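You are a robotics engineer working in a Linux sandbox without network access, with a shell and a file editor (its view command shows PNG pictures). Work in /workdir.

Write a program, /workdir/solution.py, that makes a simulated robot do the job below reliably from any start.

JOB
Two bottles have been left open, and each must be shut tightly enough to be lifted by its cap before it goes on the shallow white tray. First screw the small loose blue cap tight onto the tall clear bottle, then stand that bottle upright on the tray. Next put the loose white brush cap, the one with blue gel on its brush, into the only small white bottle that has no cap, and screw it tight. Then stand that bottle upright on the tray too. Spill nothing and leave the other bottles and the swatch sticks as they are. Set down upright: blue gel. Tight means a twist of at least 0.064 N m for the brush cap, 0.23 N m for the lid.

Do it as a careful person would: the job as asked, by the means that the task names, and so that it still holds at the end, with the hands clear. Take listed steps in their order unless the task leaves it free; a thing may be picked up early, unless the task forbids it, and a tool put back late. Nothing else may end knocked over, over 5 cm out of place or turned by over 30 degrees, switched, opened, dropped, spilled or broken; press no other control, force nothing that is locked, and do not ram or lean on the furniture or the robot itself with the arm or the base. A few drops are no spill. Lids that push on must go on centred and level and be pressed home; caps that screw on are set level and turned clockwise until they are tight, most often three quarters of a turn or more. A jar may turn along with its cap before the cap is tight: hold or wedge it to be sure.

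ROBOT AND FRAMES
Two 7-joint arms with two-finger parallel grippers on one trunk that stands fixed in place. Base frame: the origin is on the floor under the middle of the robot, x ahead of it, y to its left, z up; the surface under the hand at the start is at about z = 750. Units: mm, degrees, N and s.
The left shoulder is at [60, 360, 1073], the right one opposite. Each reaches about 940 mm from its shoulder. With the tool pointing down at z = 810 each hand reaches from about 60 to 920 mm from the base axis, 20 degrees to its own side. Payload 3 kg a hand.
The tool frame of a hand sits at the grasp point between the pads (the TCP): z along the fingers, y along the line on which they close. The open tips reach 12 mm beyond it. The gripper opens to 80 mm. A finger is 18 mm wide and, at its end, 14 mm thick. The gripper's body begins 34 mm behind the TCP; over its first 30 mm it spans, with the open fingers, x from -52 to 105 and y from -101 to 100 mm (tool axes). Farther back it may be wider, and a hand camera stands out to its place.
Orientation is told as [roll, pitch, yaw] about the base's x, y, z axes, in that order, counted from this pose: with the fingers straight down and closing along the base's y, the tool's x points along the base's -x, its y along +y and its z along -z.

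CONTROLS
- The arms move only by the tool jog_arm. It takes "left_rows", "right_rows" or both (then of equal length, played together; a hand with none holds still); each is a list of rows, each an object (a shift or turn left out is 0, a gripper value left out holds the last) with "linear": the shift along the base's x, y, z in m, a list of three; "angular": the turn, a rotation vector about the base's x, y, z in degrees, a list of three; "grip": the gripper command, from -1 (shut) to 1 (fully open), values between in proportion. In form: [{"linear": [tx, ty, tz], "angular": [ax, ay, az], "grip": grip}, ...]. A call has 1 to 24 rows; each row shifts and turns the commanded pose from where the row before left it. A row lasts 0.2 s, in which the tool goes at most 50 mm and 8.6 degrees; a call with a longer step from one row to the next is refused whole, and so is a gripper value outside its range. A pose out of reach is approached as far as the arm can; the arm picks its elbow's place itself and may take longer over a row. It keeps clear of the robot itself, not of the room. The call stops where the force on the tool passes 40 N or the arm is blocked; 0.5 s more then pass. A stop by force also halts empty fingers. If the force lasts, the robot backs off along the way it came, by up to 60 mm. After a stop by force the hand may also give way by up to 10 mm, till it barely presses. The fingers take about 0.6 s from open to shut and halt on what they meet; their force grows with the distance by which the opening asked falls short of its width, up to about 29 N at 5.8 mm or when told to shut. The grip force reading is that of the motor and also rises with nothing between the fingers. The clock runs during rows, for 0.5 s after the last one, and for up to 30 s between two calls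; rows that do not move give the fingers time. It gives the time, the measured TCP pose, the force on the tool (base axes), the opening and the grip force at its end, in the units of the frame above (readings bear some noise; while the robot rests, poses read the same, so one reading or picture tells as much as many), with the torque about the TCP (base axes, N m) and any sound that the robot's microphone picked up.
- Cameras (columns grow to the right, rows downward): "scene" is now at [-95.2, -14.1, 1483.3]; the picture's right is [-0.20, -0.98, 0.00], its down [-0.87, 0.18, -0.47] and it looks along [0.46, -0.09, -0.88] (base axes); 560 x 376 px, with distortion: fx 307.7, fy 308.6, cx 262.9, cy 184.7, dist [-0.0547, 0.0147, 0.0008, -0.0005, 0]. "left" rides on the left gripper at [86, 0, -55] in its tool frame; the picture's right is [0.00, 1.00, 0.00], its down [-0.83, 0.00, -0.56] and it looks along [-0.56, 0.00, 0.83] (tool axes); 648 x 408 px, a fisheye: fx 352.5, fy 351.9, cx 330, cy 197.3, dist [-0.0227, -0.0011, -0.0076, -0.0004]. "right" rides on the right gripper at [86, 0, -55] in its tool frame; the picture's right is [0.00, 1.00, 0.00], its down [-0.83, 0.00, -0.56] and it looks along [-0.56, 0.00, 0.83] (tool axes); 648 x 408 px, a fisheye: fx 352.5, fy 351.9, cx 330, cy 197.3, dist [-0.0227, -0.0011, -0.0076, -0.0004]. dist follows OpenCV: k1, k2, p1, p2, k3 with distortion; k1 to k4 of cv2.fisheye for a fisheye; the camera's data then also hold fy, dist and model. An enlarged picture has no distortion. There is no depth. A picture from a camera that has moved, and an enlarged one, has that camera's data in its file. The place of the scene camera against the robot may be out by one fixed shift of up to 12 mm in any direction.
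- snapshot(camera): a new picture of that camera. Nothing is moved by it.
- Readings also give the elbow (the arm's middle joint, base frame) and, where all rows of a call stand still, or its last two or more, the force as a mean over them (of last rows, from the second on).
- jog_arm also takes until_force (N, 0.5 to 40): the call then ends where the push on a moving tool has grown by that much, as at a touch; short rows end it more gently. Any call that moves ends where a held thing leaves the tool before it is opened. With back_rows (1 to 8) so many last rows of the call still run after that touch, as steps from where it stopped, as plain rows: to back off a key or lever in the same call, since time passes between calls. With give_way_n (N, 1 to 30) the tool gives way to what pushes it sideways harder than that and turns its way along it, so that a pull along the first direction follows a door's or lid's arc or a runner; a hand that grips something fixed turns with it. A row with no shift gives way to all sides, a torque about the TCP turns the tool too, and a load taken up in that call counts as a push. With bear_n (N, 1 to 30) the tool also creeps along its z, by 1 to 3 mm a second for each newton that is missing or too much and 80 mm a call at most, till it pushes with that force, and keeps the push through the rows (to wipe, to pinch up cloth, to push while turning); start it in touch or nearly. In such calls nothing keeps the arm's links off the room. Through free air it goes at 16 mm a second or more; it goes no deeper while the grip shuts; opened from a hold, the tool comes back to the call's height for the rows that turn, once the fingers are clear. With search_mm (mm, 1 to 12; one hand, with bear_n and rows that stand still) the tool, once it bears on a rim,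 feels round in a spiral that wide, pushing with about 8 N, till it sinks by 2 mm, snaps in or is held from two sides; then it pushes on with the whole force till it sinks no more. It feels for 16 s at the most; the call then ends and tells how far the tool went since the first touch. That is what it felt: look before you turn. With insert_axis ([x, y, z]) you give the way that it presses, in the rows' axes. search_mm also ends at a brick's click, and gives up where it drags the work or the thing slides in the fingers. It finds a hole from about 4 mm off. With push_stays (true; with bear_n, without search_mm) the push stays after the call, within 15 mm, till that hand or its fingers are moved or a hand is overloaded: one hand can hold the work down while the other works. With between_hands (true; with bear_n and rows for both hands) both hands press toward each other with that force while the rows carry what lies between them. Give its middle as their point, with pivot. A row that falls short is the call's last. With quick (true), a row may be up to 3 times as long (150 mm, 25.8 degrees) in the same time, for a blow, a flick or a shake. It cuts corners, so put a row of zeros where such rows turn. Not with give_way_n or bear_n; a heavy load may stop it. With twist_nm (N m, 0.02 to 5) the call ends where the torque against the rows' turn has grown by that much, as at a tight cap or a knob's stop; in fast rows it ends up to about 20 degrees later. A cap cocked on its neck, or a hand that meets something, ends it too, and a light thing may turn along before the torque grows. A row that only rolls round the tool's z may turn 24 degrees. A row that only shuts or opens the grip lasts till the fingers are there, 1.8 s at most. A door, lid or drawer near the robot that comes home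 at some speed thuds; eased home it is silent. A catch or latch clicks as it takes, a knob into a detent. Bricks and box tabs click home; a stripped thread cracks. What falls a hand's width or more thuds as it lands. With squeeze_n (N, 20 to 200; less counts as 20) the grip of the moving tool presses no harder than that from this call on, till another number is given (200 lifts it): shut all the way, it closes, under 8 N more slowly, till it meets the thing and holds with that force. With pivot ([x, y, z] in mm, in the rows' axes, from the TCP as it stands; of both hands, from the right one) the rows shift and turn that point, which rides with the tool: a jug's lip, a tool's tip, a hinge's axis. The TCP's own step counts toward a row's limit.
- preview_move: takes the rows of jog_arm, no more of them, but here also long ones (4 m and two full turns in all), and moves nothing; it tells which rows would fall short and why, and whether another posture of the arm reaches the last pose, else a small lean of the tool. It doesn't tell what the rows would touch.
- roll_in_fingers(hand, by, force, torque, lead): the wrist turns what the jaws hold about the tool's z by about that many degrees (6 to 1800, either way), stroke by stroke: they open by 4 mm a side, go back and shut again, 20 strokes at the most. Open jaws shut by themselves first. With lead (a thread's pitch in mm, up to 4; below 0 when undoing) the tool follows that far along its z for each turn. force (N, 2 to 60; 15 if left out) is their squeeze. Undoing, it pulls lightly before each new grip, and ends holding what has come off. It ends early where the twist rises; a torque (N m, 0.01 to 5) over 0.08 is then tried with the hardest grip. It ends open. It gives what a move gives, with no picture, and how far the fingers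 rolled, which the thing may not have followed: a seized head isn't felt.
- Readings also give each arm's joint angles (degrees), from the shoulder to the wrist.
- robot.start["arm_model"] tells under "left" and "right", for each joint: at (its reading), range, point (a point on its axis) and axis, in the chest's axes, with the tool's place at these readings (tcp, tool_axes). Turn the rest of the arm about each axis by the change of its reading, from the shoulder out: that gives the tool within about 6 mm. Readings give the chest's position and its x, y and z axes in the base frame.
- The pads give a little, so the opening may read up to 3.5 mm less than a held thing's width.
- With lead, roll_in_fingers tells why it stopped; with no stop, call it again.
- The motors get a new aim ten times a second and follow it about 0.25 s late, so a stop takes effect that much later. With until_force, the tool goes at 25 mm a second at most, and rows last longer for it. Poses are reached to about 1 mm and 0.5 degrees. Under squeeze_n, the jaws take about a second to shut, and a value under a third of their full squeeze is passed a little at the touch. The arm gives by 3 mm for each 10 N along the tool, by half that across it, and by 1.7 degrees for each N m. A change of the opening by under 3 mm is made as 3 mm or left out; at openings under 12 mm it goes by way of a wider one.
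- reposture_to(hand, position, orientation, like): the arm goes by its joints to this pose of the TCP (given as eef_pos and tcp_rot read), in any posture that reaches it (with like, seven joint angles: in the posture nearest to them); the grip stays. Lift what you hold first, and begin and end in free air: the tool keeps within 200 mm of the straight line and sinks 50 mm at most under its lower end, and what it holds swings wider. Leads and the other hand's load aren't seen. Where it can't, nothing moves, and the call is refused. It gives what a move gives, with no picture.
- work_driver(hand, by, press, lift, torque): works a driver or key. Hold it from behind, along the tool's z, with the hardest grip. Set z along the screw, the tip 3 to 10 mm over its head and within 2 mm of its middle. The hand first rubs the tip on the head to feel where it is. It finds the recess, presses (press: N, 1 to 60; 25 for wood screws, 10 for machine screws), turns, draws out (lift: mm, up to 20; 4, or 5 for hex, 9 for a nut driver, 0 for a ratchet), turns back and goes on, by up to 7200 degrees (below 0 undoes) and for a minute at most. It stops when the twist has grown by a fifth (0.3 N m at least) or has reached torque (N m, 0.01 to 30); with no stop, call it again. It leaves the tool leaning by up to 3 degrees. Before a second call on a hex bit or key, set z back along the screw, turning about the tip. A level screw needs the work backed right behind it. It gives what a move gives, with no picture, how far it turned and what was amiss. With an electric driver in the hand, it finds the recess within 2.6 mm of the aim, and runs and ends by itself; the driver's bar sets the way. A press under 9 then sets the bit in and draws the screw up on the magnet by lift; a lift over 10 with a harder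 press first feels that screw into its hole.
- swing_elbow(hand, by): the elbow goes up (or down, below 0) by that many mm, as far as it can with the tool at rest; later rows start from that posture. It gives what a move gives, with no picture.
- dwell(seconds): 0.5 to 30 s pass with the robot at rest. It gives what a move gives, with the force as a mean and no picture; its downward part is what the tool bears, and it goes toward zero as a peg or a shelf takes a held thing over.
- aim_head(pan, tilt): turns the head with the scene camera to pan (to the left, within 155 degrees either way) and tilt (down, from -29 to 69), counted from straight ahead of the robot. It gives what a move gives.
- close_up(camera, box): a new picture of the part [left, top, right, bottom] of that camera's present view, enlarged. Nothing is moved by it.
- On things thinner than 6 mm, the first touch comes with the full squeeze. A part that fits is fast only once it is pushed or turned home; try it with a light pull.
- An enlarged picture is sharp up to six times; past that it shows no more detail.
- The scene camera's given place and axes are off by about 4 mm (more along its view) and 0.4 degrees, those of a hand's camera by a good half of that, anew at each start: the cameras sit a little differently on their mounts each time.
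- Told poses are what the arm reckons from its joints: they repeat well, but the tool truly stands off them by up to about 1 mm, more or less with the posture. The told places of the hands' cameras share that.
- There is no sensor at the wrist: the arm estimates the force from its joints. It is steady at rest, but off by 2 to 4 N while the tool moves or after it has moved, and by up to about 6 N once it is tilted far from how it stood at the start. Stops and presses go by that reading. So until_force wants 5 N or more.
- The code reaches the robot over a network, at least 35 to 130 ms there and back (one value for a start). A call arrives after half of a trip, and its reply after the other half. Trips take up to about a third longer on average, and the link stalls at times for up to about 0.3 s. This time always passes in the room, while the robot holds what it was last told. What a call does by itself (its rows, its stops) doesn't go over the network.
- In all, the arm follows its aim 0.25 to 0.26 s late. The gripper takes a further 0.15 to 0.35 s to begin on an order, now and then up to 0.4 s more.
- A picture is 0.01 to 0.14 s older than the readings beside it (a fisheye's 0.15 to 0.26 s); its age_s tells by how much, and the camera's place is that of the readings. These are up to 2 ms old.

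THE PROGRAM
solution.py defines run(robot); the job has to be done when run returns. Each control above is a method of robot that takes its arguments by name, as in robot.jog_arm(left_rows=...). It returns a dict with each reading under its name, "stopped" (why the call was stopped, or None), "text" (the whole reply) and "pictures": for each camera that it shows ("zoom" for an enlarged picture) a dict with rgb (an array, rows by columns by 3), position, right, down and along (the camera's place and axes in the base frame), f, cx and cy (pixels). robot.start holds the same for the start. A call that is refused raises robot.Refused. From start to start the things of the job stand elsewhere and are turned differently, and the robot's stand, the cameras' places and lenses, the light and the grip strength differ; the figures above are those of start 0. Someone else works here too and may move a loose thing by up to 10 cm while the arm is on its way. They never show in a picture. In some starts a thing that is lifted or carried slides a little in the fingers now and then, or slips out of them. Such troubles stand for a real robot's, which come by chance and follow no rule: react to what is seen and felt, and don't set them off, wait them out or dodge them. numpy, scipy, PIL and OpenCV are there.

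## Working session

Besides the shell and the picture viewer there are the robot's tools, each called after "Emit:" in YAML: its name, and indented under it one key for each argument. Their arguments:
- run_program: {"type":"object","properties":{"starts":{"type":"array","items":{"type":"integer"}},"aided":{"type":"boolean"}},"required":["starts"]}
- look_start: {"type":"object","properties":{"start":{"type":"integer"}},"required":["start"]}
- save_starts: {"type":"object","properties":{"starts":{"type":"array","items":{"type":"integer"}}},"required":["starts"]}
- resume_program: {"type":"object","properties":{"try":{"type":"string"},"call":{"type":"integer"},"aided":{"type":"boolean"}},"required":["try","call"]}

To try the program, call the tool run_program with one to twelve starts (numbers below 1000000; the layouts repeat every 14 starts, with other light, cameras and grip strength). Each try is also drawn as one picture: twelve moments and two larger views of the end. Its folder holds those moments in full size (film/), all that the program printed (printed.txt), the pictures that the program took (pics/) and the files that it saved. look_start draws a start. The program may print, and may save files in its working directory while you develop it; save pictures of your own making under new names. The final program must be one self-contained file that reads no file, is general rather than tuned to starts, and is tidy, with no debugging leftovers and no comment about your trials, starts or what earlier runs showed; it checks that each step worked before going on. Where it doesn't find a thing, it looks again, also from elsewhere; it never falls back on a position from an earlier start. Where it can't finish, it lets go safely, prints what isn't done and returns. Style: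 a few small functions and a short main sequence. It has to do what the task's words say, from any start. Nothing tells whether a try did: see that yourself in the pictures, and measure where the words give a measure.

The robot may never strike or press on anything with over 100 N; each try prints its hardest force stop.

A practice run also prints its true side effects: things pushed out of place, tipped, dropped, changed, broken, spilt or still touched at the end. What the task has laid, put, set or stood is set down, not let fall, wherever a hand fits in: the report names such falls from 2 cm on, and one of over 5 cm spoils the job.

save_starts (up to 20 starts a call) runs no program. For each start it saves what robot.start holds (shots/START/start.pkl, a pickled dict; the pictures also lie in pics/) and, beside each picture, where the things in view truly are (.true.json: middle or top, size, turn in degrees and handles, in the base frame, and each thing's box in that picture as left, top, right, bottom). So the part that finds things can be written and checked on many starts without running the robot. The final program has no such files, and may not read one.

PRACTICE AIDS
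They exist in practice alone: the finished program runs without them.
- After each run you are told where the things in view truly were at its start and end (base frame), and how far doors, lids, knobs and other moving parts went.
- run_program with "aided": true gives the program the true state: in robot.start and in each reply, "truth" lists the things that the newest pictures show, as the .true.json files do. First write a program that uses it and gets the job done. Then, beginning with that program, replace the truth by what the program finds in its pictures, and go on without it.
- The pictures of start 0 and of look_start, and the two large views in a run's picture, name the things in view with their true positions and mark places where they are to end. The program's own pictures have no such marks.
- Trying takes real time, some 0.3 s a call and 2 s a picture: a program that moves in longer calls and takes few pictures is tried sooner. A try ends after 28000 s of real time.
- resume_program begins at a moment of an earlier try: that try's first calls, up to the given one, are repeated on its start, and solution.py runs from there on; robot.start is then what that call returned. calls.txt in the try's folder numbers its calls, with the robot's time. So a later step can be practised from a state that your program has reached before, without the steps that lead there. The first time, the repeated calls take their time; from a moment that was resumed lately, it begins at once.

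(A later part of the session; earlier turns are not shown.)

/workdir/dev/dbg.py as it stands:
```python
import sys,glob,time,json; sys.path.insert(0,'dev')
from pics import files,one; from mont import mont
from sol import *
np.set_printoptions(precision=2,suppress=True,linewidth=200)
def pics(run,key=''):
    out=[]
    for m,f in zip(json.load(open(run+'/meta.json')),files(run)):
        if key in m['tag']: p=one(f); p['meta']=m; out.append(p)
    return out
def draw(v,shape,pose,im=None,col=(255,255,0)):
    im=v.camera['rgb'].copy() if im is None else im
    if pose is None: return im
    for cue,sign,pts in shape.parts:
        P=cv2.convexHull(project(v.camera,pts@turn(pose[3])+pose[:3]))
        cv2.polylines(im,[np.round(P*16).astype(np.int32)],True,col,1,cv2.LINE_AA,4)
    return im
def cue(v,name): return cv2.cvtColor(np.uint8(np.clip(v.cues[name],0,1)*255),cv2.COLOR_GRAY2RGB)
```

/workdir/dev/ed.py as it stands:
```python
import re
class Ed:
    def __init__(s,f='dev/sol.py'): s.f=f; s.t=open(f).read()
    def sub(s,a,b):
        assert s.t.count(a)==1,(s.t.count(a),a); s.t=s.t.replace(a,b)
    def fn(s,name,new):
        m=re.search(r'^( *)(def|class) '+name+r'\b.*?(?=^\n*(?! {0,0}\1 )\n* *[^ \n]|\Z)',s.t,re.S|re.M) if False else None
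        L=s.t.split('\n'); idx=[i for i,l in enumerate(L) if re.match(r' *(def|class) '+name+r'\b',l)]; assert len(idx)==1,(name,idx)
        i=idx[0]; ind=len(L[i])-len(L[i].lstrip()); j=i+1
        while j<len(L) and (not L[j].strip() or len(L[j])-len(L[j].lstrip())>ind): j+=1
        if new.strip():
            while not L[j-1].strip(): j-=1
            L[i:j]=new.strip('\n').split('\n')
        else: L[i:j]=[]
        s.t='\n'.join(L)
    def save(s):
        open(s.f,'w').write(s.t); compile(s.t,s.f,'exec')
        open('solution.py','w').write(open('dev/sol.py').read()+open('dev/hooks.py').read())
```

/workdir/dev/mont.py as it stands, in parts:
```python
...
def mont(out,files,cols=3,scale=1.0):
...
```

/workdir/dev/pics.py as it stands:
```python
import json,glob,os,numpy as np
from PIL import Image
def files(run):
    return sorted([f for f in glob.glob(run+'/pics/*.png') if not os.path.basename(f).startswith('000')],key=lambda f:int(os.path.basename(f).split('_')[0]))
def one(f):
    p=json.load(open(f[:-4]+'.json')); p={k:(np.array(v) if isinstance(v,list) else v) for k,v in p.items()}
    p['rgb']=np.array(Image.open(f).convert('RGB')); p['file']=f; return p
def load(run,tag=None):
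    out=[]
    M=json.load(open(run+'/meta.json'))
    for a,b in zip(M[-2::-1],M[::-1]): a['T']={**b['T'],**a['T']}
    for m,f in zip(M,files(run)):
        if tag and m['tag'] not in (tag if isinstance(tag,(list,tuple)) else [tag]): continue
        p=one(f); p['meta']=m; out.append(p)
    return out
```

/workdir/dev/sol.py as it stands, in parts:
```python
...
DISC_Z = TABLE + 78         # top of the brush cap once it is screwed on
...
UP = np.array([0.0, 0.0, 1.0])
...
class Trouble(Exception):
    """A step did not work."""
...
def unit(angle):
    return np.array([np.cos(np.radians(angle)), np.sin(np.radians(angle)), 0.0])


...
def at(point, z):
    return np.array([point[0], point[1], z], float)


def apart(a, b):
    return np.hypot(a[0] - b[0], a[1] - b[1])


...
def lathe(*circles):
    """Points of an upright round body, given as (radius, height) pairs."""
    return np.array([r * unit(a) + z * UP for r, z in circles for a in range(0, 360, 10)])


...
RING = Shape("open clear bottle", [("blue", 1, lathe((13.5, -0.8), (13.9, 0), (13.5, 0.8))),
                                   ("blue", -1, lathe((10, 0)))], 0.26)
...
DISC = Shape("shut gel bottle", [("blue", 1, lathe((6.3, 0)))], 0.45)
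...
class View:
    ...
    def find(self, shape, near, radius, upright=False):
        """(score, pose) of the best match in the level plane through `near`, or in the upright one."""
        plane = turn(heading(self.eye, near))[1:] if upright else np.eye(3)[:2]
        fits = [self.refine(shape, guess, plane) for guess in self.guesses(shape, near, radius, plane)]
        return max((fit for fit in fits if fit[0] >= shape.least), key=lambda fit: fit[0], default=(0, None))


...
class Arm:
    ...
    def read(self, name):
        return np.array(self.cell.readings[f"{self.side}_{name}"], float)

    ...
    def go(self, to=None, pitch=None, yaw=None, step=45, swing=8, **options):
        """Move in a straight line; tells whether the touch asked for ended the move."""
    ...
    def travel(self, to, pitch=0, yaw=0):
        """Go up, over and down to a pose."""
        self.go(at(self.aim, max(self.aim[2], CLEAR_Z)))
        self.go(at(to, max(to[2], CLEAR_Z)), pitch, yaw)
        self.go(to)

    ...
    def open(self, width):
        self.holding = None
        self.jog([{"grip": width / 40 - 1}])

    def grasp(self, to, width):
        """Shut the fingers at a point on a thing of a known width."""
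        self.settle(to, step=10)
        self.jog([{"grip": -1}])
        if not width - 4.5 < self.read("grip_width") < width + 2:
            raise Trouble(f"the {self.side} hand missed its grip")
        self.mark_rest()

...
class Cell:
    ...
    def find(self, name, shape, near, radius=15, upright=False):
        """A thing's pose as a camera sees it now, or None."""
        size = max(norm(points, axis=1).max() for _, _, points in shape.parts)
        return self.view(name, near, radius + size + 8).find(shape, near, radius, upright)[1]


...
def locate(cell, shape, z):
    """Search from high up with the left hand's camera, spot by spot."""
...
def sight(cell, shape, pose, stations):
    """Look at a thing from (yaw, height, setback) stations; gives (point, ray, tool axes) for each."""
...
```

```bash
cd /workdir; cat > dev/t7.py <<'E'
from dbg import *
P=pics('runs/018_start5')
I=[p['rgb'] for p in P if p['meta']['n'] in (277,278,293,358,360,375,377,429)]
mont('v/a.png',I,4,0.55)
E
python3 dev/t7.py
```

```text
(no output)
```

View /workdir/v/a.png

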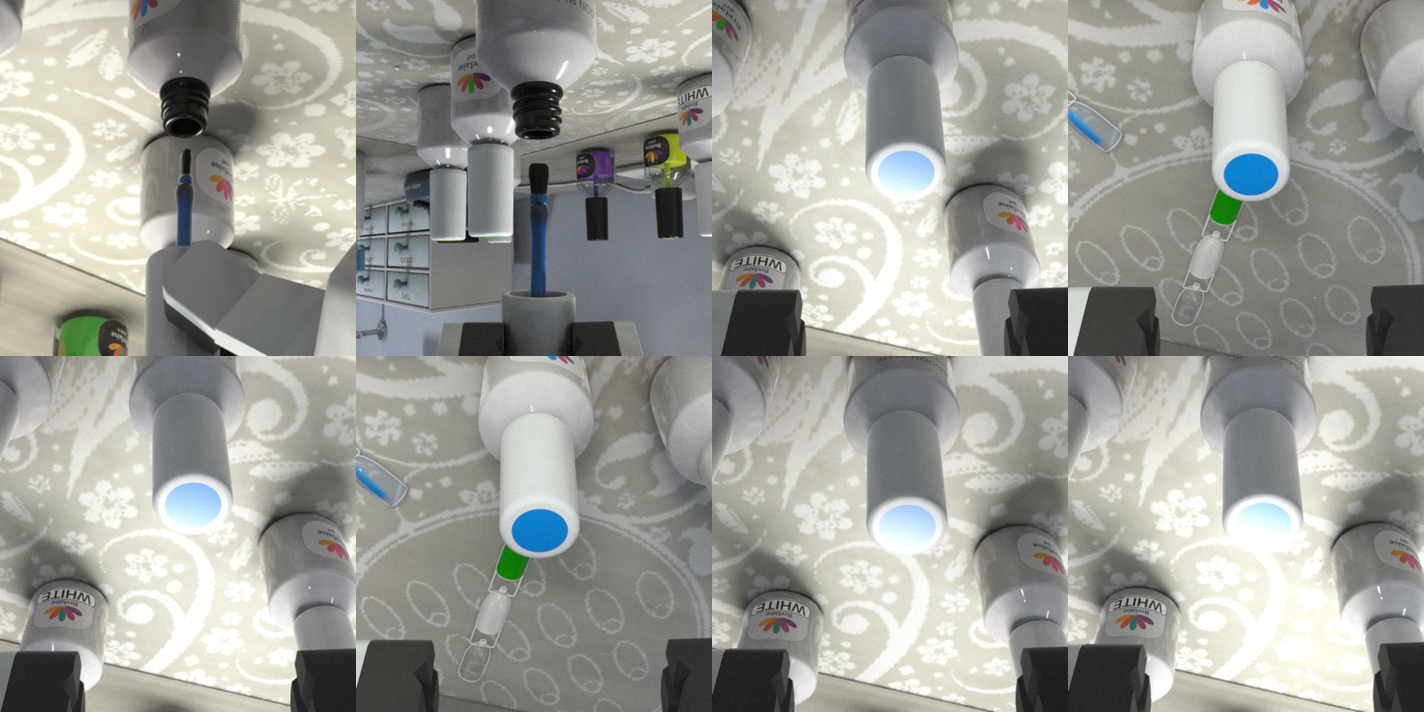

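```bash
cd /workdir; python3 - <<'E'
import sys; sys.path.insert(0,'dev')
from ed import Ed
e=Ed()
e.sub('lathe((6.3, 0)))], 0.45)','lathe((6.3, 0)))], 0.52)')
e.fn('sight','''
def sights(cell, shape, pose, stations):
    """Look at a thing from (yaw, setback) stations; yields (point, ray, tool axes) where it shows."""
    for yaw, setback in stations:
        cell.left.go(pose[:3] + 50 * UP + setback * unit(yaw))
        cell.left.go(yaw=yaw, swing=20)
        view = cell.view("left", pose, 35)
        seen = view.find(shape, pose, 15)[1]
        if seen is not None:
            yield seen[:3], seen[:3] - view.eye, cell.left.axes
''')
e.fn('pinpoint','''
def pinpoint(cell, shape, z):
    """Hover over a cap and measure its place and height from two sides that are free of glare."""
    pose = cell.places[shape.name]
    for _ in range(3):
        if apart(cell.left.aim, pose) > 20:
            cell.left.travel(pose[:3] + 50 * UP, 0, -170)
        cell.left.go(at(cell.left.aim, pose[2] + 50))
        pair = list(islice(sights(cell, shape, pose, [(-170, 0), (-50, 0), (40, 0), (-110, 0)]), 2))
        if len(pair) == 2:
            (a, ray_a, _), (b, ray_b, _) = pair
            s, t = np.linalg.lstsq(np.c_[ray_a, -ray_b], b - a, rcond=None)[0]
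            if norm(a + s * ray_a - b - t * ray_b) < 4:
                cell.places[shape.name] = np.r_[(a + s * ray_a + b + t * ray_b) / 2, 0]
                return cell.places[shape.name]
        pose = locate(cell, shape, z)
    raise Trouble(f"the {shape.name} is not where it seemed to be")
''')
e.sub('''    sights = sight(cell, RING, ring, [(20, 50, 60), (20, 50, 0), (-160, 50, 0), (-160, 50, 60)])
''','''    views = list(sights(cell, RING, ring, [(20, 60), (20, 0), (-160, 0), (-160, 60)]))
    if len(views) < 4:
        raise Trouble("the clear bottle went out of sight")
''')
e.sub('for _, ray, axes in sights]','for _, ray, axes in views]')
e.sub('for point, _, _ in sights]','for point, _, _ in views]')
e.sub('from collections import namedtuple\n','from collections import namedtuple\nfrom itertools import islice\n')
e.fn('tighten_brush','''
def tighten_brush(cell):
    """Screw the cap down, pressing ever harder so that the mat holds the bottle against the twist."""
    left = cell.left
    left.open(36)
    top = pinpoint(cell, DISC, DISC_Z)
    for press, by in ((8, 270), (8, 270), (8, 120), (15, 90), (28, 90)):
        left.go(yaw=60, swing=20)
        left.grasp(at(top, DISC_Z - 8), 18.5)
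        left.go(yaw=60 - by, swing=6, bear_n=press)
        left.open(36)
        cell.places[DISC.name] = np.r_[at(left.position, top[2]), 0]
        top = pinpoint(cell, DISC, DISC_Z)
    if abs(top[2] - DISC_Z) > 2:
        raise Trouble("the brush cap has not gone down its thread")
''')
e.save()
E
cat > dev/summ.py <<'E'
import sys,glob,re
for r in sorted(glob.glob('runs/'+sys.argv[1]+'_*'),key=lambda r:int(r.split('start')[1])):
    L=open(r+'/log.txt').read().split('\n'); g=lambda k:[l for l in L if k in l]
    tw=g('TWIST'); rel=lambda l:(lambda y:(int(y[1])-int(y[0])) if len(y)==2 else 0)(re.findall(r' y(-?\d+)',l))
    be=g('BEAR')
    pp=[l.split('[')[1].split()[2] for l in g('RET  pinpoint')]
    print(r[9:],'search',len(g('SEARCH')),'lidturn',(rel(tw[-1])-rel(tw[0])+4)%360 if tw else None,'n',len(tw),'gelrel',rel(be[-1])%360 if be else None,'tips',len(g('RET  tip_off')),'ins',[l.split('[')[1].split(']')[0].split()[-1] for l in g('TOUCH insert')],'z',*pp,'miss',len(g('MISS')))
    for l in g('TROUBLE')[:4]+[l for l in g('TEXT') if 'first touch' not in l][:4]: print('     ',l[:200])
E
```

```text
(no output)
```

Emit:
run_program:
  starts: [100,101,102,103,104,105]
  aided: true

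```text
start 100: the program ran to its end; ended at 656 s after 498 calls; force stops 0; side effects: none; picture: runs/019_start100/film.png
truly, at the start (base frame, mm): cleanser refill bottle middle [355.0, -28.0, 824.0], turned 35.0 degrees; white swatch tray middle [340.0, -265.0, 756.0], turned -86.0 degrees; blue gel bottle middle [654.0, 211.0, 777.0], turned -4.0 degrees; remover dispenser lid middle [692.0, -175.0, 850.0], turned to 0.0 degrees (shut 0.0, open 125.0); cleanser dispenser lid middle [682.0, -75.0, 850.0], turned to 0.0 degrees (shut 0.0, open 125.0); drill switch middle [535.0, -259.0, 773.0], slid to 0.0 (shut 0.0, open 7.0); nail drill middle [535.0, -270.0, 760.0], turned -90.0 degrees; glass brush dish middle [605.0, -215.0, 768.0], turned -90.0 degrees; brush cap middle [681.0, 154.0, 793.0], turned -117.0 degrees; lint-free wipe middle [539.0, -141.0, 750.0], its own corners [[511.0, -106.0, 750.0], [505.0, -168.0, 751.0], [567.0, -176.0, 750.0], [573.0, -114.0, 751.0]], 100% lying open; remover dispenser middle [695.0, -175.0, 800.0], turned -90.0 degrees; buffing block middle [595.0, -310.0, 762.0], turned -86.0 degrees; brush cap middle [694.0, 101.0, 793.0], turned -50.0 degrees; brush cap middle [725.0, 276.0, 793.0], turned -102.0 degrees; cleanser dispenser middle [685.0, -75.0, 800.0], turned -90.0 degrees; lint-free wipe middle [556.0, -66.0, 750.0], its own corners [[522.0, -37.0, 750.0], [528.0, -99.0, 750.0], [590.0, -95.0, 750.0], [584.0, -33.0, 750.0]], 100% lying open
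truly, at the end (base frame, mm): cleanser refill bottle middle [343.0, -312.0, 828.0], turned 38.0 degrees; white swatch tray middle [340.0, -265.0, 756.0], turned -86.0 degrees; blue gel bottle middle [337.0, -213.0, 780.0], turned 67.0 degrees; lid middle [343.0, -312.0, 897.0], turned 140.0 degrees; dusting brush middle [580.0, -450.0, 787.0], turned -90.0 degrees; ninety-nine second button middle [675.0, 559.0, 843.0], slid to -0.0 (shut 0.0, open 2.0); emery board middle [515.0, -455.0, 752.0], turned -89.0 degrees; sixty second button middle [675.0, 595.0, 843.0], slid to -0.0 (shut 0.0, open 2.0); thirty second button middle [675.0, 631.0, 843.0], slid to -0.0 (shut 0.0, open 2.0); yellow swatch stick middle [595.0, 426.0, 753.0], turned 179.0 degrees; brush pot middle [665.0, -425.0, 793.0], turned -90.0 degrees; drill bit middle [535.0, -355.0, 760.0], turned to -0.0 degrees (shut 0.0, open 360.0); gel curing lamp middle [730.0, 595.0, 796.0], turned -90.0 degrees; buffing block middle [595.0, -310.0, 762.0], turned -86.0 degrees; curing lamp tray middle [707.0, 595.0, 762.0], slid to 0.0 (shut 0.0, open 125.0); drill switch middle [535.0, -259.0, 773.0], slid to 0.0 (shut 0.0, open 7.0)
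truly, parts that move: remover dispenser lid turns from 0 (shut) to 125 (open) degrees: 0 at the start, 0 to 0 on the way, 0 at the end; cleanser dispenser lid turns from 0 (shut) to 125 (open) degrees: 0 at the start, 0 to 0 on the way, 0 at the end; drill switch slides from 0 (shut) to 7 (open) mm: 0 at the start, 0 to 0 on the way, 0 at the end; ninety-nine second button slides from 0 (shut) to 2 (open) mm: -0 at the start, -0 to -0 on the way, -0 at the end; sixty second button slides from 0 (shut) to 2 (open) mm: -0 at the start, -0 to -0 on the way, -0 at the end; thirty second button slides from 0 (shut) to 2 (open) mm: -0 at the start, -0 to -0 on the way, -0 at the end; drill bit turns from 0 (shut) to 360 (open) degrees: -0 at the start, -0 to -0 on the way, -0 at the end; curing lamp tray slides from 0 (shut) to 125 (open) mm: 0 at the start, 0 to 0 on the way, 0 at the end
Could not stand the clear bottle on the tray: a thing slipped out of the fingers.
Could not put the brush cap into the gel bottle: a thing slipped out of the fingers.
Both bottles are shut and on the tray.

start 101: the program ran to its end; ended at 522 s after 435 calls; force stops 0; side effects: none; picture: runs/019_start101/film.png
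truly, at the start (base frame, mm): cleanser refill bottle middle [416.0, 45.0, 824.0], turned -96.0 degrees; white swatch tray middle [356.0, -121.0, 756.0], turned -176.0 degrees; blue gel bottle middle [654.0, 211.0, 777.0], turned -4.0 degrees; remover dispenser lid middle [692.0, -175.0, 850.0], turned to 0.0 degrees (shut 0.0, open 125.0); cleanser dispenser lid middle [682.0, -75.0, 850.0], turned to 0.0 degrees (shut 0.0, open 125.0); brush cap middle [578.0, 226.0, 760.0], turned -47.0 degrees; remover dispenser middle [695.0, -175.0, 800.0], turned -90.0 degrees; yellow swatch stick middle [595.0, 426.0, 753.0], turned 179.0 degrees; blue swatch stick middle [636.0, 292.0, 753.0], turned -119.0 degrees; brush cap middle [725.0, 276.0, 793.0], turned -102.0 degrees; cleanser dispenser middle [685.0, -75.0, 800.0], turned -90.0 degrees; green swatch stick middle [581.0, 187.0, 753.0], turned -177.0 degrees; brush cap middle [681.0, 154.0, 793.0], turned -117.0 degrees; glass brush dish middle [605.0, -215.0, 768.0], turned -90.0 degrees; flowered work mat middle [658.0, 220.0, 751.0], turned -90.0 degrees; ninety-nine second button middle [675.0, 559.0, 843.0], slid to -0.0 (shut 0.0, open 2.0)
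truly, at the end (base frame, mm): cleanser refill bottle middle [310.0, -125.0, 828.0], turned -96.0 degrees; white swatch tray middle [356.0, -121.0, 756.0], turned -176.0 degrees; blue gel bottle middle [409.0, -117.0, 780.0], turned 56.0 degrees; dusting brush middle [580.0, -450.0, 787.0], turned -90.0 degrees; ninety-nine second button middle [675.0, 559.0, 843.0], slid to -0.0 (shut 0.0, open 2.0); emery board middle [515.0, -455.0, 752.0], turned -89.0 degrees; sixty second button middle [675.0, 595.0, 843.0], slid to -0.0 (shut 0.0, open 2.0); thirty second button middle [675.0, 631.0, 843.0], slid to -0.0 (shut 0.0, open 2.0); yellow swatch stick middle [595.0, 426.0, 753.0], turned 179.0 degrees; brush pot middle [665.0, -425.0, 793.0], turned -90.0 degrees; drill bit middle [535.0, -355.0, 760.0], turned to -0.0 degrees (shut 0.0, open 360.0); gel curing lamp middle [730.0, 595.0, 796.0], turned -90.0 degrees; buffing block middle [595.0, -310.0, 762.0], turned -86.0 degrees; curing lamp tray middle [707.0, 595.0, 762.0], slid to 0.0 (shut 0.0, open 125.0); drill switch middle [535.0, -259.0, 773.0], slid to 0.0 (shut 0.0, open 7.0); brush cap middle [765.0, 405.0, 793.0], turned -102.0 degrees
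truly, parts that move: remover dispenser lid turns from 0 (shut) to 125 (open) degrees: 0 at the start, 0 to 0 on the way, 0 at the end; cleanser dispenser lid turns from 0 (shut) to 125 (open) degrees: 0 at the start, 0 to 0 on the way, 0 at the end; ninety-nine second button slides from 0 (shut) to 2 (open) mm: -0 at the start, -0 to -0 on the way, -0 at the end; sixty second button slides from 0 (shut) to 2 (open) mm: -0 at the start, -0 to -0 on the way, -0 at the end; thirty second button slides from 0 (shut) to 2 (open) mm: -0 at the start, -0 to -0 on the way, -0 at the end; drill switch slides from 0 (shut) to 7 (open) mm: 0 at the start, 0 to 0 on the way, 0 at the end; mixer cup slides from 0 (shut) to 4 (open) mm: -0 at the start, -0 to -0 on the way, -0 at the end; mixer switch turns from -12 (shut) to 12 (open) degrees: -12 at the start, -12 to -12 on the way, -12 at the end
Both bottles are shut and on the tray.

start 102: the program ran to its end; ended at 528 s after 425 calls; force stops 0; side effects: none; picture: runs/019_start102/film.png
truly, at the start (base frame, mm): cleanser refill bottle middle [382.0, -49.0, 824.0], turned 140.0 degrees; white swatch tray middle [315.0, -287.0, 756.0], turned 149.0 degrees; blue gel bottle middle [654.0, 211.0, 777.0], turned -4.0 degrees; remover dispenser lid middle [692.0, -175.0, 850.0], turned to 0.0 degrees (shut 0.0, open 125.0); brush cap middle [578.0, 226.0, 760.0], turned -47.0 degrees; cleanser dispenser lid middle [682.0, -75.0, 850.0], turned to 0.0 degrees (shut 0.0, open 125.0); green swatch stick middle [581.0, 187.0, 753.0], turned -177.0 degrees; brush cap middle [681.0, 154.0, 793.0], turned -117.0 degrees; blue swatch stick middle [636.0, 292.0, 753.0], turned -119.0 degrees;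 lid middle [350.0, 130.0, 758.0], turned -90.0 degrees; brush cap middle [725.0, 276.0, 793.0], turned -102.0 degrees; flowered work mat middle [658.0, 220.0, 751.0], turned -90.0 degrees; remover dispenser middle [696.0, -175.0, 800.0], turned -90.0 degrees; brush cap middle [693.0, 101.0, 793.0], turned -50.0 degrees; pink swatch stick middle [578.0, 78.0, 753.0], turned -179.0 degrees; green gel bottle middle [681.0, 154.0, 777.0], turned -117.0 degrees
truly, at the end (base frame, mm): cleanser refill bottle middle [357.0, -313.0, 828.0], turned 139.0 degrees; white swatch tray middle [315.0, -287.0, 756.0], turned 149.0 degrees; blue gel bottle middle [269.0, -262.0, 780.0], turned 56.0 degrees; lid middle [357.0, -313.0, 897.0], turned 130.0 degrees; dusting brush middle [580.0, -450.0, 787.0], turned -90.0 degrees; ninety-nine second button middle [675.0, 559.0, 843.0], slid to -0.0 (shut 0.0, open 2.0); emery board middle [515.0, -455.0, 752.0], turned -89.0 degrees; sixty second button middle [675.0, 595.0, 843.0], slid to -0.0 (shut 0.0, open 2.0); thirty second button middle [675.0, 631.0, 843.0], slid to -0.0 (shut 0.0, open 2.0); yellow swatch stick middle [595.0, 426.0, 753.0], turned 179.0 degrees; brush pot middle [665.0, -425.0, 793.0], turned -90.0 degrees; drill bit middle [535.0, -355.0, 760.0], turned to -0.0 degrees (shut 0.0, open 360.0); gel curing lamp middle [730.0, 595.0, 796.0], turned -90.0 degrees; buffing block middle [595.0, -310.0, 762.0], turned -86.0 degrees; curing lamp tray middle [707.0, 595.0, 762.0], slid to 0.0 (shut 0.0, open 125.0); brush cap middle [269.0, -262.0, 796.0], turned -93.0 degrees
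truly, parts that move: remover dispenser lid turns from 0 (shut) to 125 (open) degrees: 0 at the start, 0 to 0 on the way, 0 at the end; cleanser dispenser lid turns from 0 (shut) to 125 (open) degrees: 0 at the start, 0 to 0 on the way, 0 at the end; ninety-nine second button slides from 0 (shut) to 2 (open) mm: -0 at the start, -0 to -0 on the way, -0 at the end; sixty second button slides from 0 (shut) to 2 (open) mm: -0 at the start, -0 to -0 on the way, -0 at the end; drill switch slides from 0 (shut) to 7 (open) mm: 0 at the start, 0 to 0 on the way, 0 at the end; thirty second button slides from 0 (shut) to 2 (open) mm: -0 at the start, -0 to -0 on the way, -0 at the end; drill bit turns from 0 (shut) to 360 (open) degrees: -0 at the start, -0 to -0 on the way, -0 at the end; curing lamp tray slides from 0 (shut) to 125 (open) mm: 0 at the start, 0 to 0 on the way, 0 at the end
Both bottles are shut and on the tray.

start 103: the program ran to its end; ended at 515 s after 409 calls; force stops 0; side effects: none; picture: runs/019_start103/film.png
truly, at the start (base frame, mm): cleanser refill bottle middle [422.0, 34.0, 824.0], turned -53.0 degrees; white swatch tray middle [394.0, -168.0, 756.0], turned -11.0 degrees; blue gel bottle middle [654.0, 261.0, 777.0], turned -4.0 degrees; remover dispenser lid middle [692.0, -125.0, 850.0], turned to 0.0 degrees (shut 0.0, open 125.0); cleanser dispenser lid middle [682.0, -25.0, 850.0], turned to 0.0 degrees (shut 0.0, open 125.0); remover dispenser middle [696.0, -125.0, 800.0], turned -90.0 degrees; cleanser dispenser middle [686.0, -25.0, 800.0], turned -90.0 degrees; glass brush dish middle [605.0, -165.0, 768.0], turned -90.0 degrees; drill switch middle [535.0, -209.0, 773.0], slid to 0.0 (shut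 0.0, open 7.0); lint-free wipe middle [539.0, -91.0, 750.0], its own corners [[511.0, -56.0, 750.0], [505.0, -118.0, 751.0], [567.0, -126.0, 750.0], [573.0, -64.0, 751.0]], 100% lying open; nail drill middle [535.0, -220.0, 760.0], turned -90.0 degrees; lint-free wipe middle [556.0, -16.0, 750.0], its own corners [[522.0, 13.0, 750.0], [528.0, -48.0, 750.0], [590.0, -45.0, 750.0], [584.0, 17.0, 750.0]], 100% lying open; buffing block middle [595.0, -260.0, 762.0], turned -86.0 degrees; brush cap middle [578.0, 276.0, 760.0], turned -47.0 degrees; nail art brush middle [647.0, -252.0, 754.0], turned -87.0 degrees; mixer switch middle [793.0, -60.0, 785.0], turned to -12.0 degrees (shut -12.0, open 12.0)
truly, at the end (base frame, mm): cleanser refill bottle middle [347.0, -162.0, 828.0], turned -56.0 degrees; white swatch tray middle [394.0, -168.0, 756.0], turned -11.0 degrees; blue gel bottle middle [443.0, -184.0, 780.0], turned 57.0 degrees; dusting brush middle [580.0, -400.0, 787.0], turned -90.0 degrees; ninety-nine second button middle [675.0, 609.0, 843.0], slid to -0.0 (shut 0.0, open 2.0); yellow swatch stick middle [595.0, 476.0, 753.0], turned 179.0 degrees; emery board middle [515.0, -405.0, 752.0], turned -89.0 degrees; sixty second button middle [675.0, 645.0, 843.0], slid to -0.0 (shut 0.0, open 2.0); thirty second button middle [675.0, 681.0, 843.0], slid to -0.0 (shut 0.0, open 2.0); brush pot middle [665.0, -375.0, 793.0], turned -90.0 degrees; drill bit middle [535.0, -305.0, 760.0], turned to -0.0 degrees (shut 0.0, open 360.0); blue swatch stick middle [637.0, 342.0, 753.0], turned -119.0 degrees; brush cap middle [765.0, 455.0, 793.0], turned -102.0 degrees; brush cap middle [726.0, 326.0, 793.0], turned -102.0 degrees; gel curing lamp middle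 [730.0, 645.0, 796.0], turned -90.0 degrees; green swatch stick middle [581.0, 238.0, 753.0], turned -177.0 degrees
truly, parts that move: remover dispenser lid turns from 0 (shut) to 125 (open) degrees: 0 at the start, 0 to 0 on the way, 0 at the end; cleanser dispenser lid turns from 0 (shut) to 125 (open) degrees: 0 at the start, 0 to 0 on the way, 0 at the end; drill switch slides from 0 (shut) to 7 (open) mm: 0 at the start, 0 to 0 on the way, 0 at the end; mixer switch turns from -12 (shut) to 12 (open) degrees: -12 at the start, -12 to -12 on the way, -12 at the end; ninety-nine second button slides from 0 (shut) to 2 (open) mm: -0 at the start, -0 to -0 on the way, -0 at the end; sixty second button slides from 0 (shut) to 2 (open) mm: -0 at the start, -0 to -0 on the way, -0 at the end; thirty second button slides from 0 (shut) to 2 (open) mm: -0 at the start, -0 to -0 on the way, -0 at the end; drill bit turns from 0 (shut) to 360 (open) degrees: -0 at the start, -0 to -0 on the way, -0 at the end
Both bottles are shut and on the tray.

start 104: the program ran to its end; ended at 556 s after 461 calls; force stops 0; side effects: none; picture: runs/019_start104/film.png
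truly, at the start (base frame, mm): cleanser refill bottle middle [283.0, 75.0, 824.0], turned -85.0 degrees; white swatch tray middle [317.0, -119.0, 756.0], turned -19.0 degrees; blue gel bottle middle [604.0, 261.0, 777.0], turned -4.0 degrees; brush cap middle [675.0, 326.0, 793.0], turned -102.0 degrees; cleanser dispenser lid middle [632.0, -25.0, 850.0], turned to 0.0 degrees (shut 0.0, open 125.0); brush cap middle [631.0, 204.0, 793.0], turned -117.0 degrees; brush cap middle [528.0, 276.0, 760.0], turned -47.0 degrees; remover dispenser lid middle [642.0, -125.0, 850.0], turned to 0.0 degrees (shut 0.0, open 125.0); blue swatch stick middle [586.0, 342.0, 753.0], turned -119.0 degrees; green swatch stick middle [531.0, 237.0, 753.0], turned -177.0 degrees; lint-free wipe middle [489.0, -91.0, 750.0], its own corners [[461.0, -56.0, 750.0], [455.0, -118.0, 751.0], [517.0, -126.0, 750.0], [523.0, -64.0, 751.0]], 100% lying open; brush cap middle [728.0, 390.0, 793.0], turned -100.0 degrees; yellow swatch stick middle [545.0, 476.0, 753.0], turned 179.0 degrees; lint-free wipe middle [506.0, -16.0, 750.0], its own corners [[472.0, 13.0, 750.0], [478.0, -48.0, 750.0], [540.0, -45.0, 750.0], [534.0, 17.0, 750.0]], 100% lying open; flowered work mat middle [608.0, 270.0, 751.0], turned -90.0 degrees; brush cap middle [715.0, 455.0, 793.0], turned -102.0 degrees
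truly, at the end (base frame, mm): cleanser refill bottle middle [277.0, -105.0, 828.0], turned -86.0 degrees; white swatch tray middle [317.0, -119.0, 756.0], turned -19.0 degrees; blue gel bottle middle [370.0, -136.0, 780.0], turned 55.0 degrees; ninety-nine second button middle [625.0, 609.0, 843.0], slid to -0.0 (shut 0.0, open 2.0); sixty second button middle [625.0, 645.0, 843.0], slid to -0.0 (shut 0.0, open 2.0); dusting brush middle [530.0, -400.0, 787.0], turned -90.0 degrees; yellow swatch stick middle [545.0, 476.0, 753.0], turned 179.0 degrees; thirty second button middle [625.0, 681.0, 843.0], slid to -0.0 (shut 0.0, open 2.0); emery board middle [465.0, -405.0, 752.0], turned -89.0 degrees; brush pot middle [615.0, -375.0, 793.0], turned -90.0 degrees; brush cap middle [715.0, 455.0, 793.0], turned -102.0 degrees; blue swatch stick middle [586.0, 342.0, 753.0], turned -119.0 degrees; brush cap middle [676.0, 326.0, 793.0], turned -102.0 degrees; gel curing lamp middle [680.0, 645.0, 796.0], turned -90.0 degrees; drill bit middle [485.0, -305.0, 760.0], turned to -0.0 degrees (shut 0.0, open 360.0); brush cap middle [728.0, 390.0, 793.0], turned -100.0 degrees
truly, parts that move: cleanser dispenser lid turns from 0 (shut) to 125 (open) degrees: 0 at the start, 0 to 0 on the way, 0 at the end; remover dispenser lid turns from 0 (shut) to 125 (open) degrees: 0 at the start, 0 to 0 on the way, 0 at the end; light bar turns from 0 (shut) to 40 (open) degrees: 0 at the start, 0 to 0 on the way, 0 at the end; ninety-nine second button slides from 0 (shut) to 2 (open) mm: -0 at the start, -0 to -0 on the way, -0 at the end; sixty second button slides from 0 (shut) to 2 (open) mm: -0 at the start, -0 to -0 on the way, -0 at the end; thirty second button slides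 from 0 (shut) to 2 (open) mm: -0 at the start, -0 to -0 on the way, -0 at the end; drill switch slides from 0 (shut) to 7 (open) mm: 0 at the start, 0 to 0 on the way, 0 at the end; drill bit turns from 0 (shut) to 360 (open) degrees: -0 at the start, -0 to -0 on the way, -0 at the end
Could not stand the gel bottle on the tray: a thing slipped out of the fingers.
Both bottles are shut and on the tray.

start 105: the program ran to its end; ended at 594 s after 454 calls; force stops 0; side effects: none; picture: runs/019_start105/film.png
truly, at the start (base frame, mm): cleanser refill bottle middle [272.0, 0.0, 824.0], turned 96.0 degrees; white swatch tray middle [336.0, -210.0, 756.0], turned -163.0 degrees; blue gel bottle middle [604.0, 211.0, 777.0], turned -4.0 degrees; remover dispenser lid middle [642.0, -175.0, 850.0], turned to 0.0 degrees (shut 0.0, open 125.0); cleanser dispenser lid middle [632.0, -75.0, 850.0], turned to 0.0 degrees (shut 0.0, open 125.0); brush cap middle [528.0, 226.0, 760.0], turned -47.0 degrees; remover dispenser middle [645.0, -175.0, 800.0], turned -90.0 degrees; brush cap middle [675.0, 276.0, 793.0], turned -102.0 degrees; blue swatch stick middle [586.0, 292.0, 753.0], turned -119.0 degrees; green swatch stick middle [531.0, 187.0, 753.0], turned -177.0 degrees; brush cap middle [631.0, 154.0, 793.0], turned -117.0 degrees; cleanser dispenser middle [635.0, -75.0, 800.0], turned -90.0 degrees; glass brush dish middle [555.0, -215.0, 768.0], turned -90.0 degrees; drill switch middle [485.0, -259.0, 773.0], slid to 0.0 (shut 0.0, open 7.0); flowered work mat middle [608.0, 220.0, 751.0], turned -90.0 degrees; yellow swatch stick middle [545.0, 426.0, 753.0], turned 179.0 degrees
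truly, at the end (base frame, mm): cleanser refill bottle middle [295.0, -225.0, 828.0], turned 96.0 degrees; white swatch tray middle [336.0, -210.0, 756.0], turned -163.0 degrees; blue gel bottle middle [390.0, -194.0, 780.0], turned 61.0 degrees; ninety-nine second button middle [625.0, 559.0, 843.0], slid to -0.0 (shut 0.0, open 2.0); dusting brush middle [530.0, -450.0, 787.0], turned -90.0 degrees; sixty second button middle [625.0, 595.0, 843.0], slid to -0.0 (shut 0.0, open 2.0); thirty second button middle [625.0, 631.0, 843.0], slid to -0.0 (shut 0.0, open 2.0); emery board middle [465.0, -455.0, 752.0], turned -89.0 degrees; yellow swatch stick middle [545.0, 426.0, 753.0], turned 179.0 degrees; brush pot middle [615.0, -425.0, 793.0], turned -90.0 degrees; drill bit middle [485.0, -355.0, 760.0], turned to -0.0 degrees (shut 0.0, open 360.0); gel curing lamp middle [680.0, 595.0, 796.0], turned -90.0 degrees; curing lamp tray middle [657.0, 595.0, 762.0], slid to 0.0 (shut 0.0, open 125.0); brush cap middle [715.0, 405.0, 793.0], turned -102.0 degrees; lid middle [295.0, -225.0, 897.0], turned 152.0 degrees; buffing block middle [545.0, -310.0, 762.0], turned -86.0 degrees
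truly, parts that move: remover dispenser lid turns from 0 (shut) to 125 (open) degrees: 0 at the start, 0 to 0 on the way, 0 at the end; cleanser dispenser lid turns from 0 (shut) to 125 (open) degrees: 0 at the start, 0 to 0 on the way, 0 at the end; drill switch slides from 0 (shut) to 7 (open) mm: 0 at the start, 0 to 0 on the way, 0 at the end; ninety-nine second button slides from 0 (shut) to 2 (open) mm: -0 at the start, -0 to -0 on the way, -0 at the end; sixty second button slides from 0 (shut) to 2 (open) mm: -0 at the start, -0 to -0 on the way, -0 at the end; thirty second button slides from 0 (shut) to 2 (open) mm: -0 at the start, -0 to -0 on the way, -0 at the end; drill bit turns from 0 (shut) to 360 (open) degrees: -0 at the start, -0 to -0 on the way, -0 at the end; curing lamp tray slides from 0 (shut) to 125 (open) mm: 0 at the start, 0 to 0 on the way, 0 at the end
Could not stand the gel bottle on the tray: a thing slipped out of the fingers.
Both bottles are shut and on the tray.
```

```bash
cd /workdir; python3 dev/summ.py 019
```

```text
start100 search 1 lidturn 270 n 71 gelrel 149 tips 2 ins ['841.5', '814.6'] z 893.8 893.6 897.7 832.1 830.5 828.3 828.4 828.4 828.3 828.1 830.9 miss 4
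      207 233.0 TROUBLE place_clear_bottle a thing slipped out of the fingers
      309 372.1 TROUBLE pick_brush a thing slipped out of the fingers
      207 233.0 TEXT jog_arm place_clear_bottle ['stopped in row 12 (left hand): the held thing left the tool; the commanded pose is now the measured one']
      309 372.1 TEXT jog_arm pick_brush ['stopped in row 6 (left hand): the held thing left the tool; the commanded pose is now the measured one']
start101 search 1 lidturn 271 n 70 gelrel 150 tips 4 ins ['843.5', '816.6'] z 893.6 897.8 832.2 830.7 828.7 828.3 828.5 828.5 828.4 831.3 miss 0
start102 search 1 lidturn 270 n 70 gelrel 150 tips 2 ins ['843.1', '816.4'] z 893.8 897.7 832.4 830.2 828.5 828.4 828.4 828.3 828.6 831.1 miss 0
start103 search 1 lidturn 270 n 68 gelrel 149 tips 2 ins ['839.9', '813.8'] z 893.7 897.6 832.3 830.3 828.5 828.1 828.1 828.6 828.4 831.2 miss 0
start104 search 1 lidturn 271 n 70 gelrel 148 tips 2 ins ['841.9', '821.8'] z 894. 898.4 832.6 830.9 828.9 829.1 829. 828.9 828.7 828.6 831.8 miss 0
      402 479.9 TROUBLE place_gel_bottle a thing slipped out of the fingers
      402 479.9 TEXT jog_arm place_gel_bottle ['stopped in row 3 (left hand): the held thing left the tool; the commanded pose is now the measured one']
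start105 search 1 lidturn 271 n 68 gelrel 149 tips 3 ins ['844.3', '817.8'] z 893.8 897.7 832.2 830.4 828.7 828.6 828.7 828.7 828.4 828.4 831.3 miss 0
      402 519.2 TROUBLE place_gel_bottle a thing slipped out of the fingers
      402 519.2 TEXT jog_arm place_gel_bottle ['stopped in row 3 (left hand): the held thing left the tool; the commanded pose is now the measured one']
```

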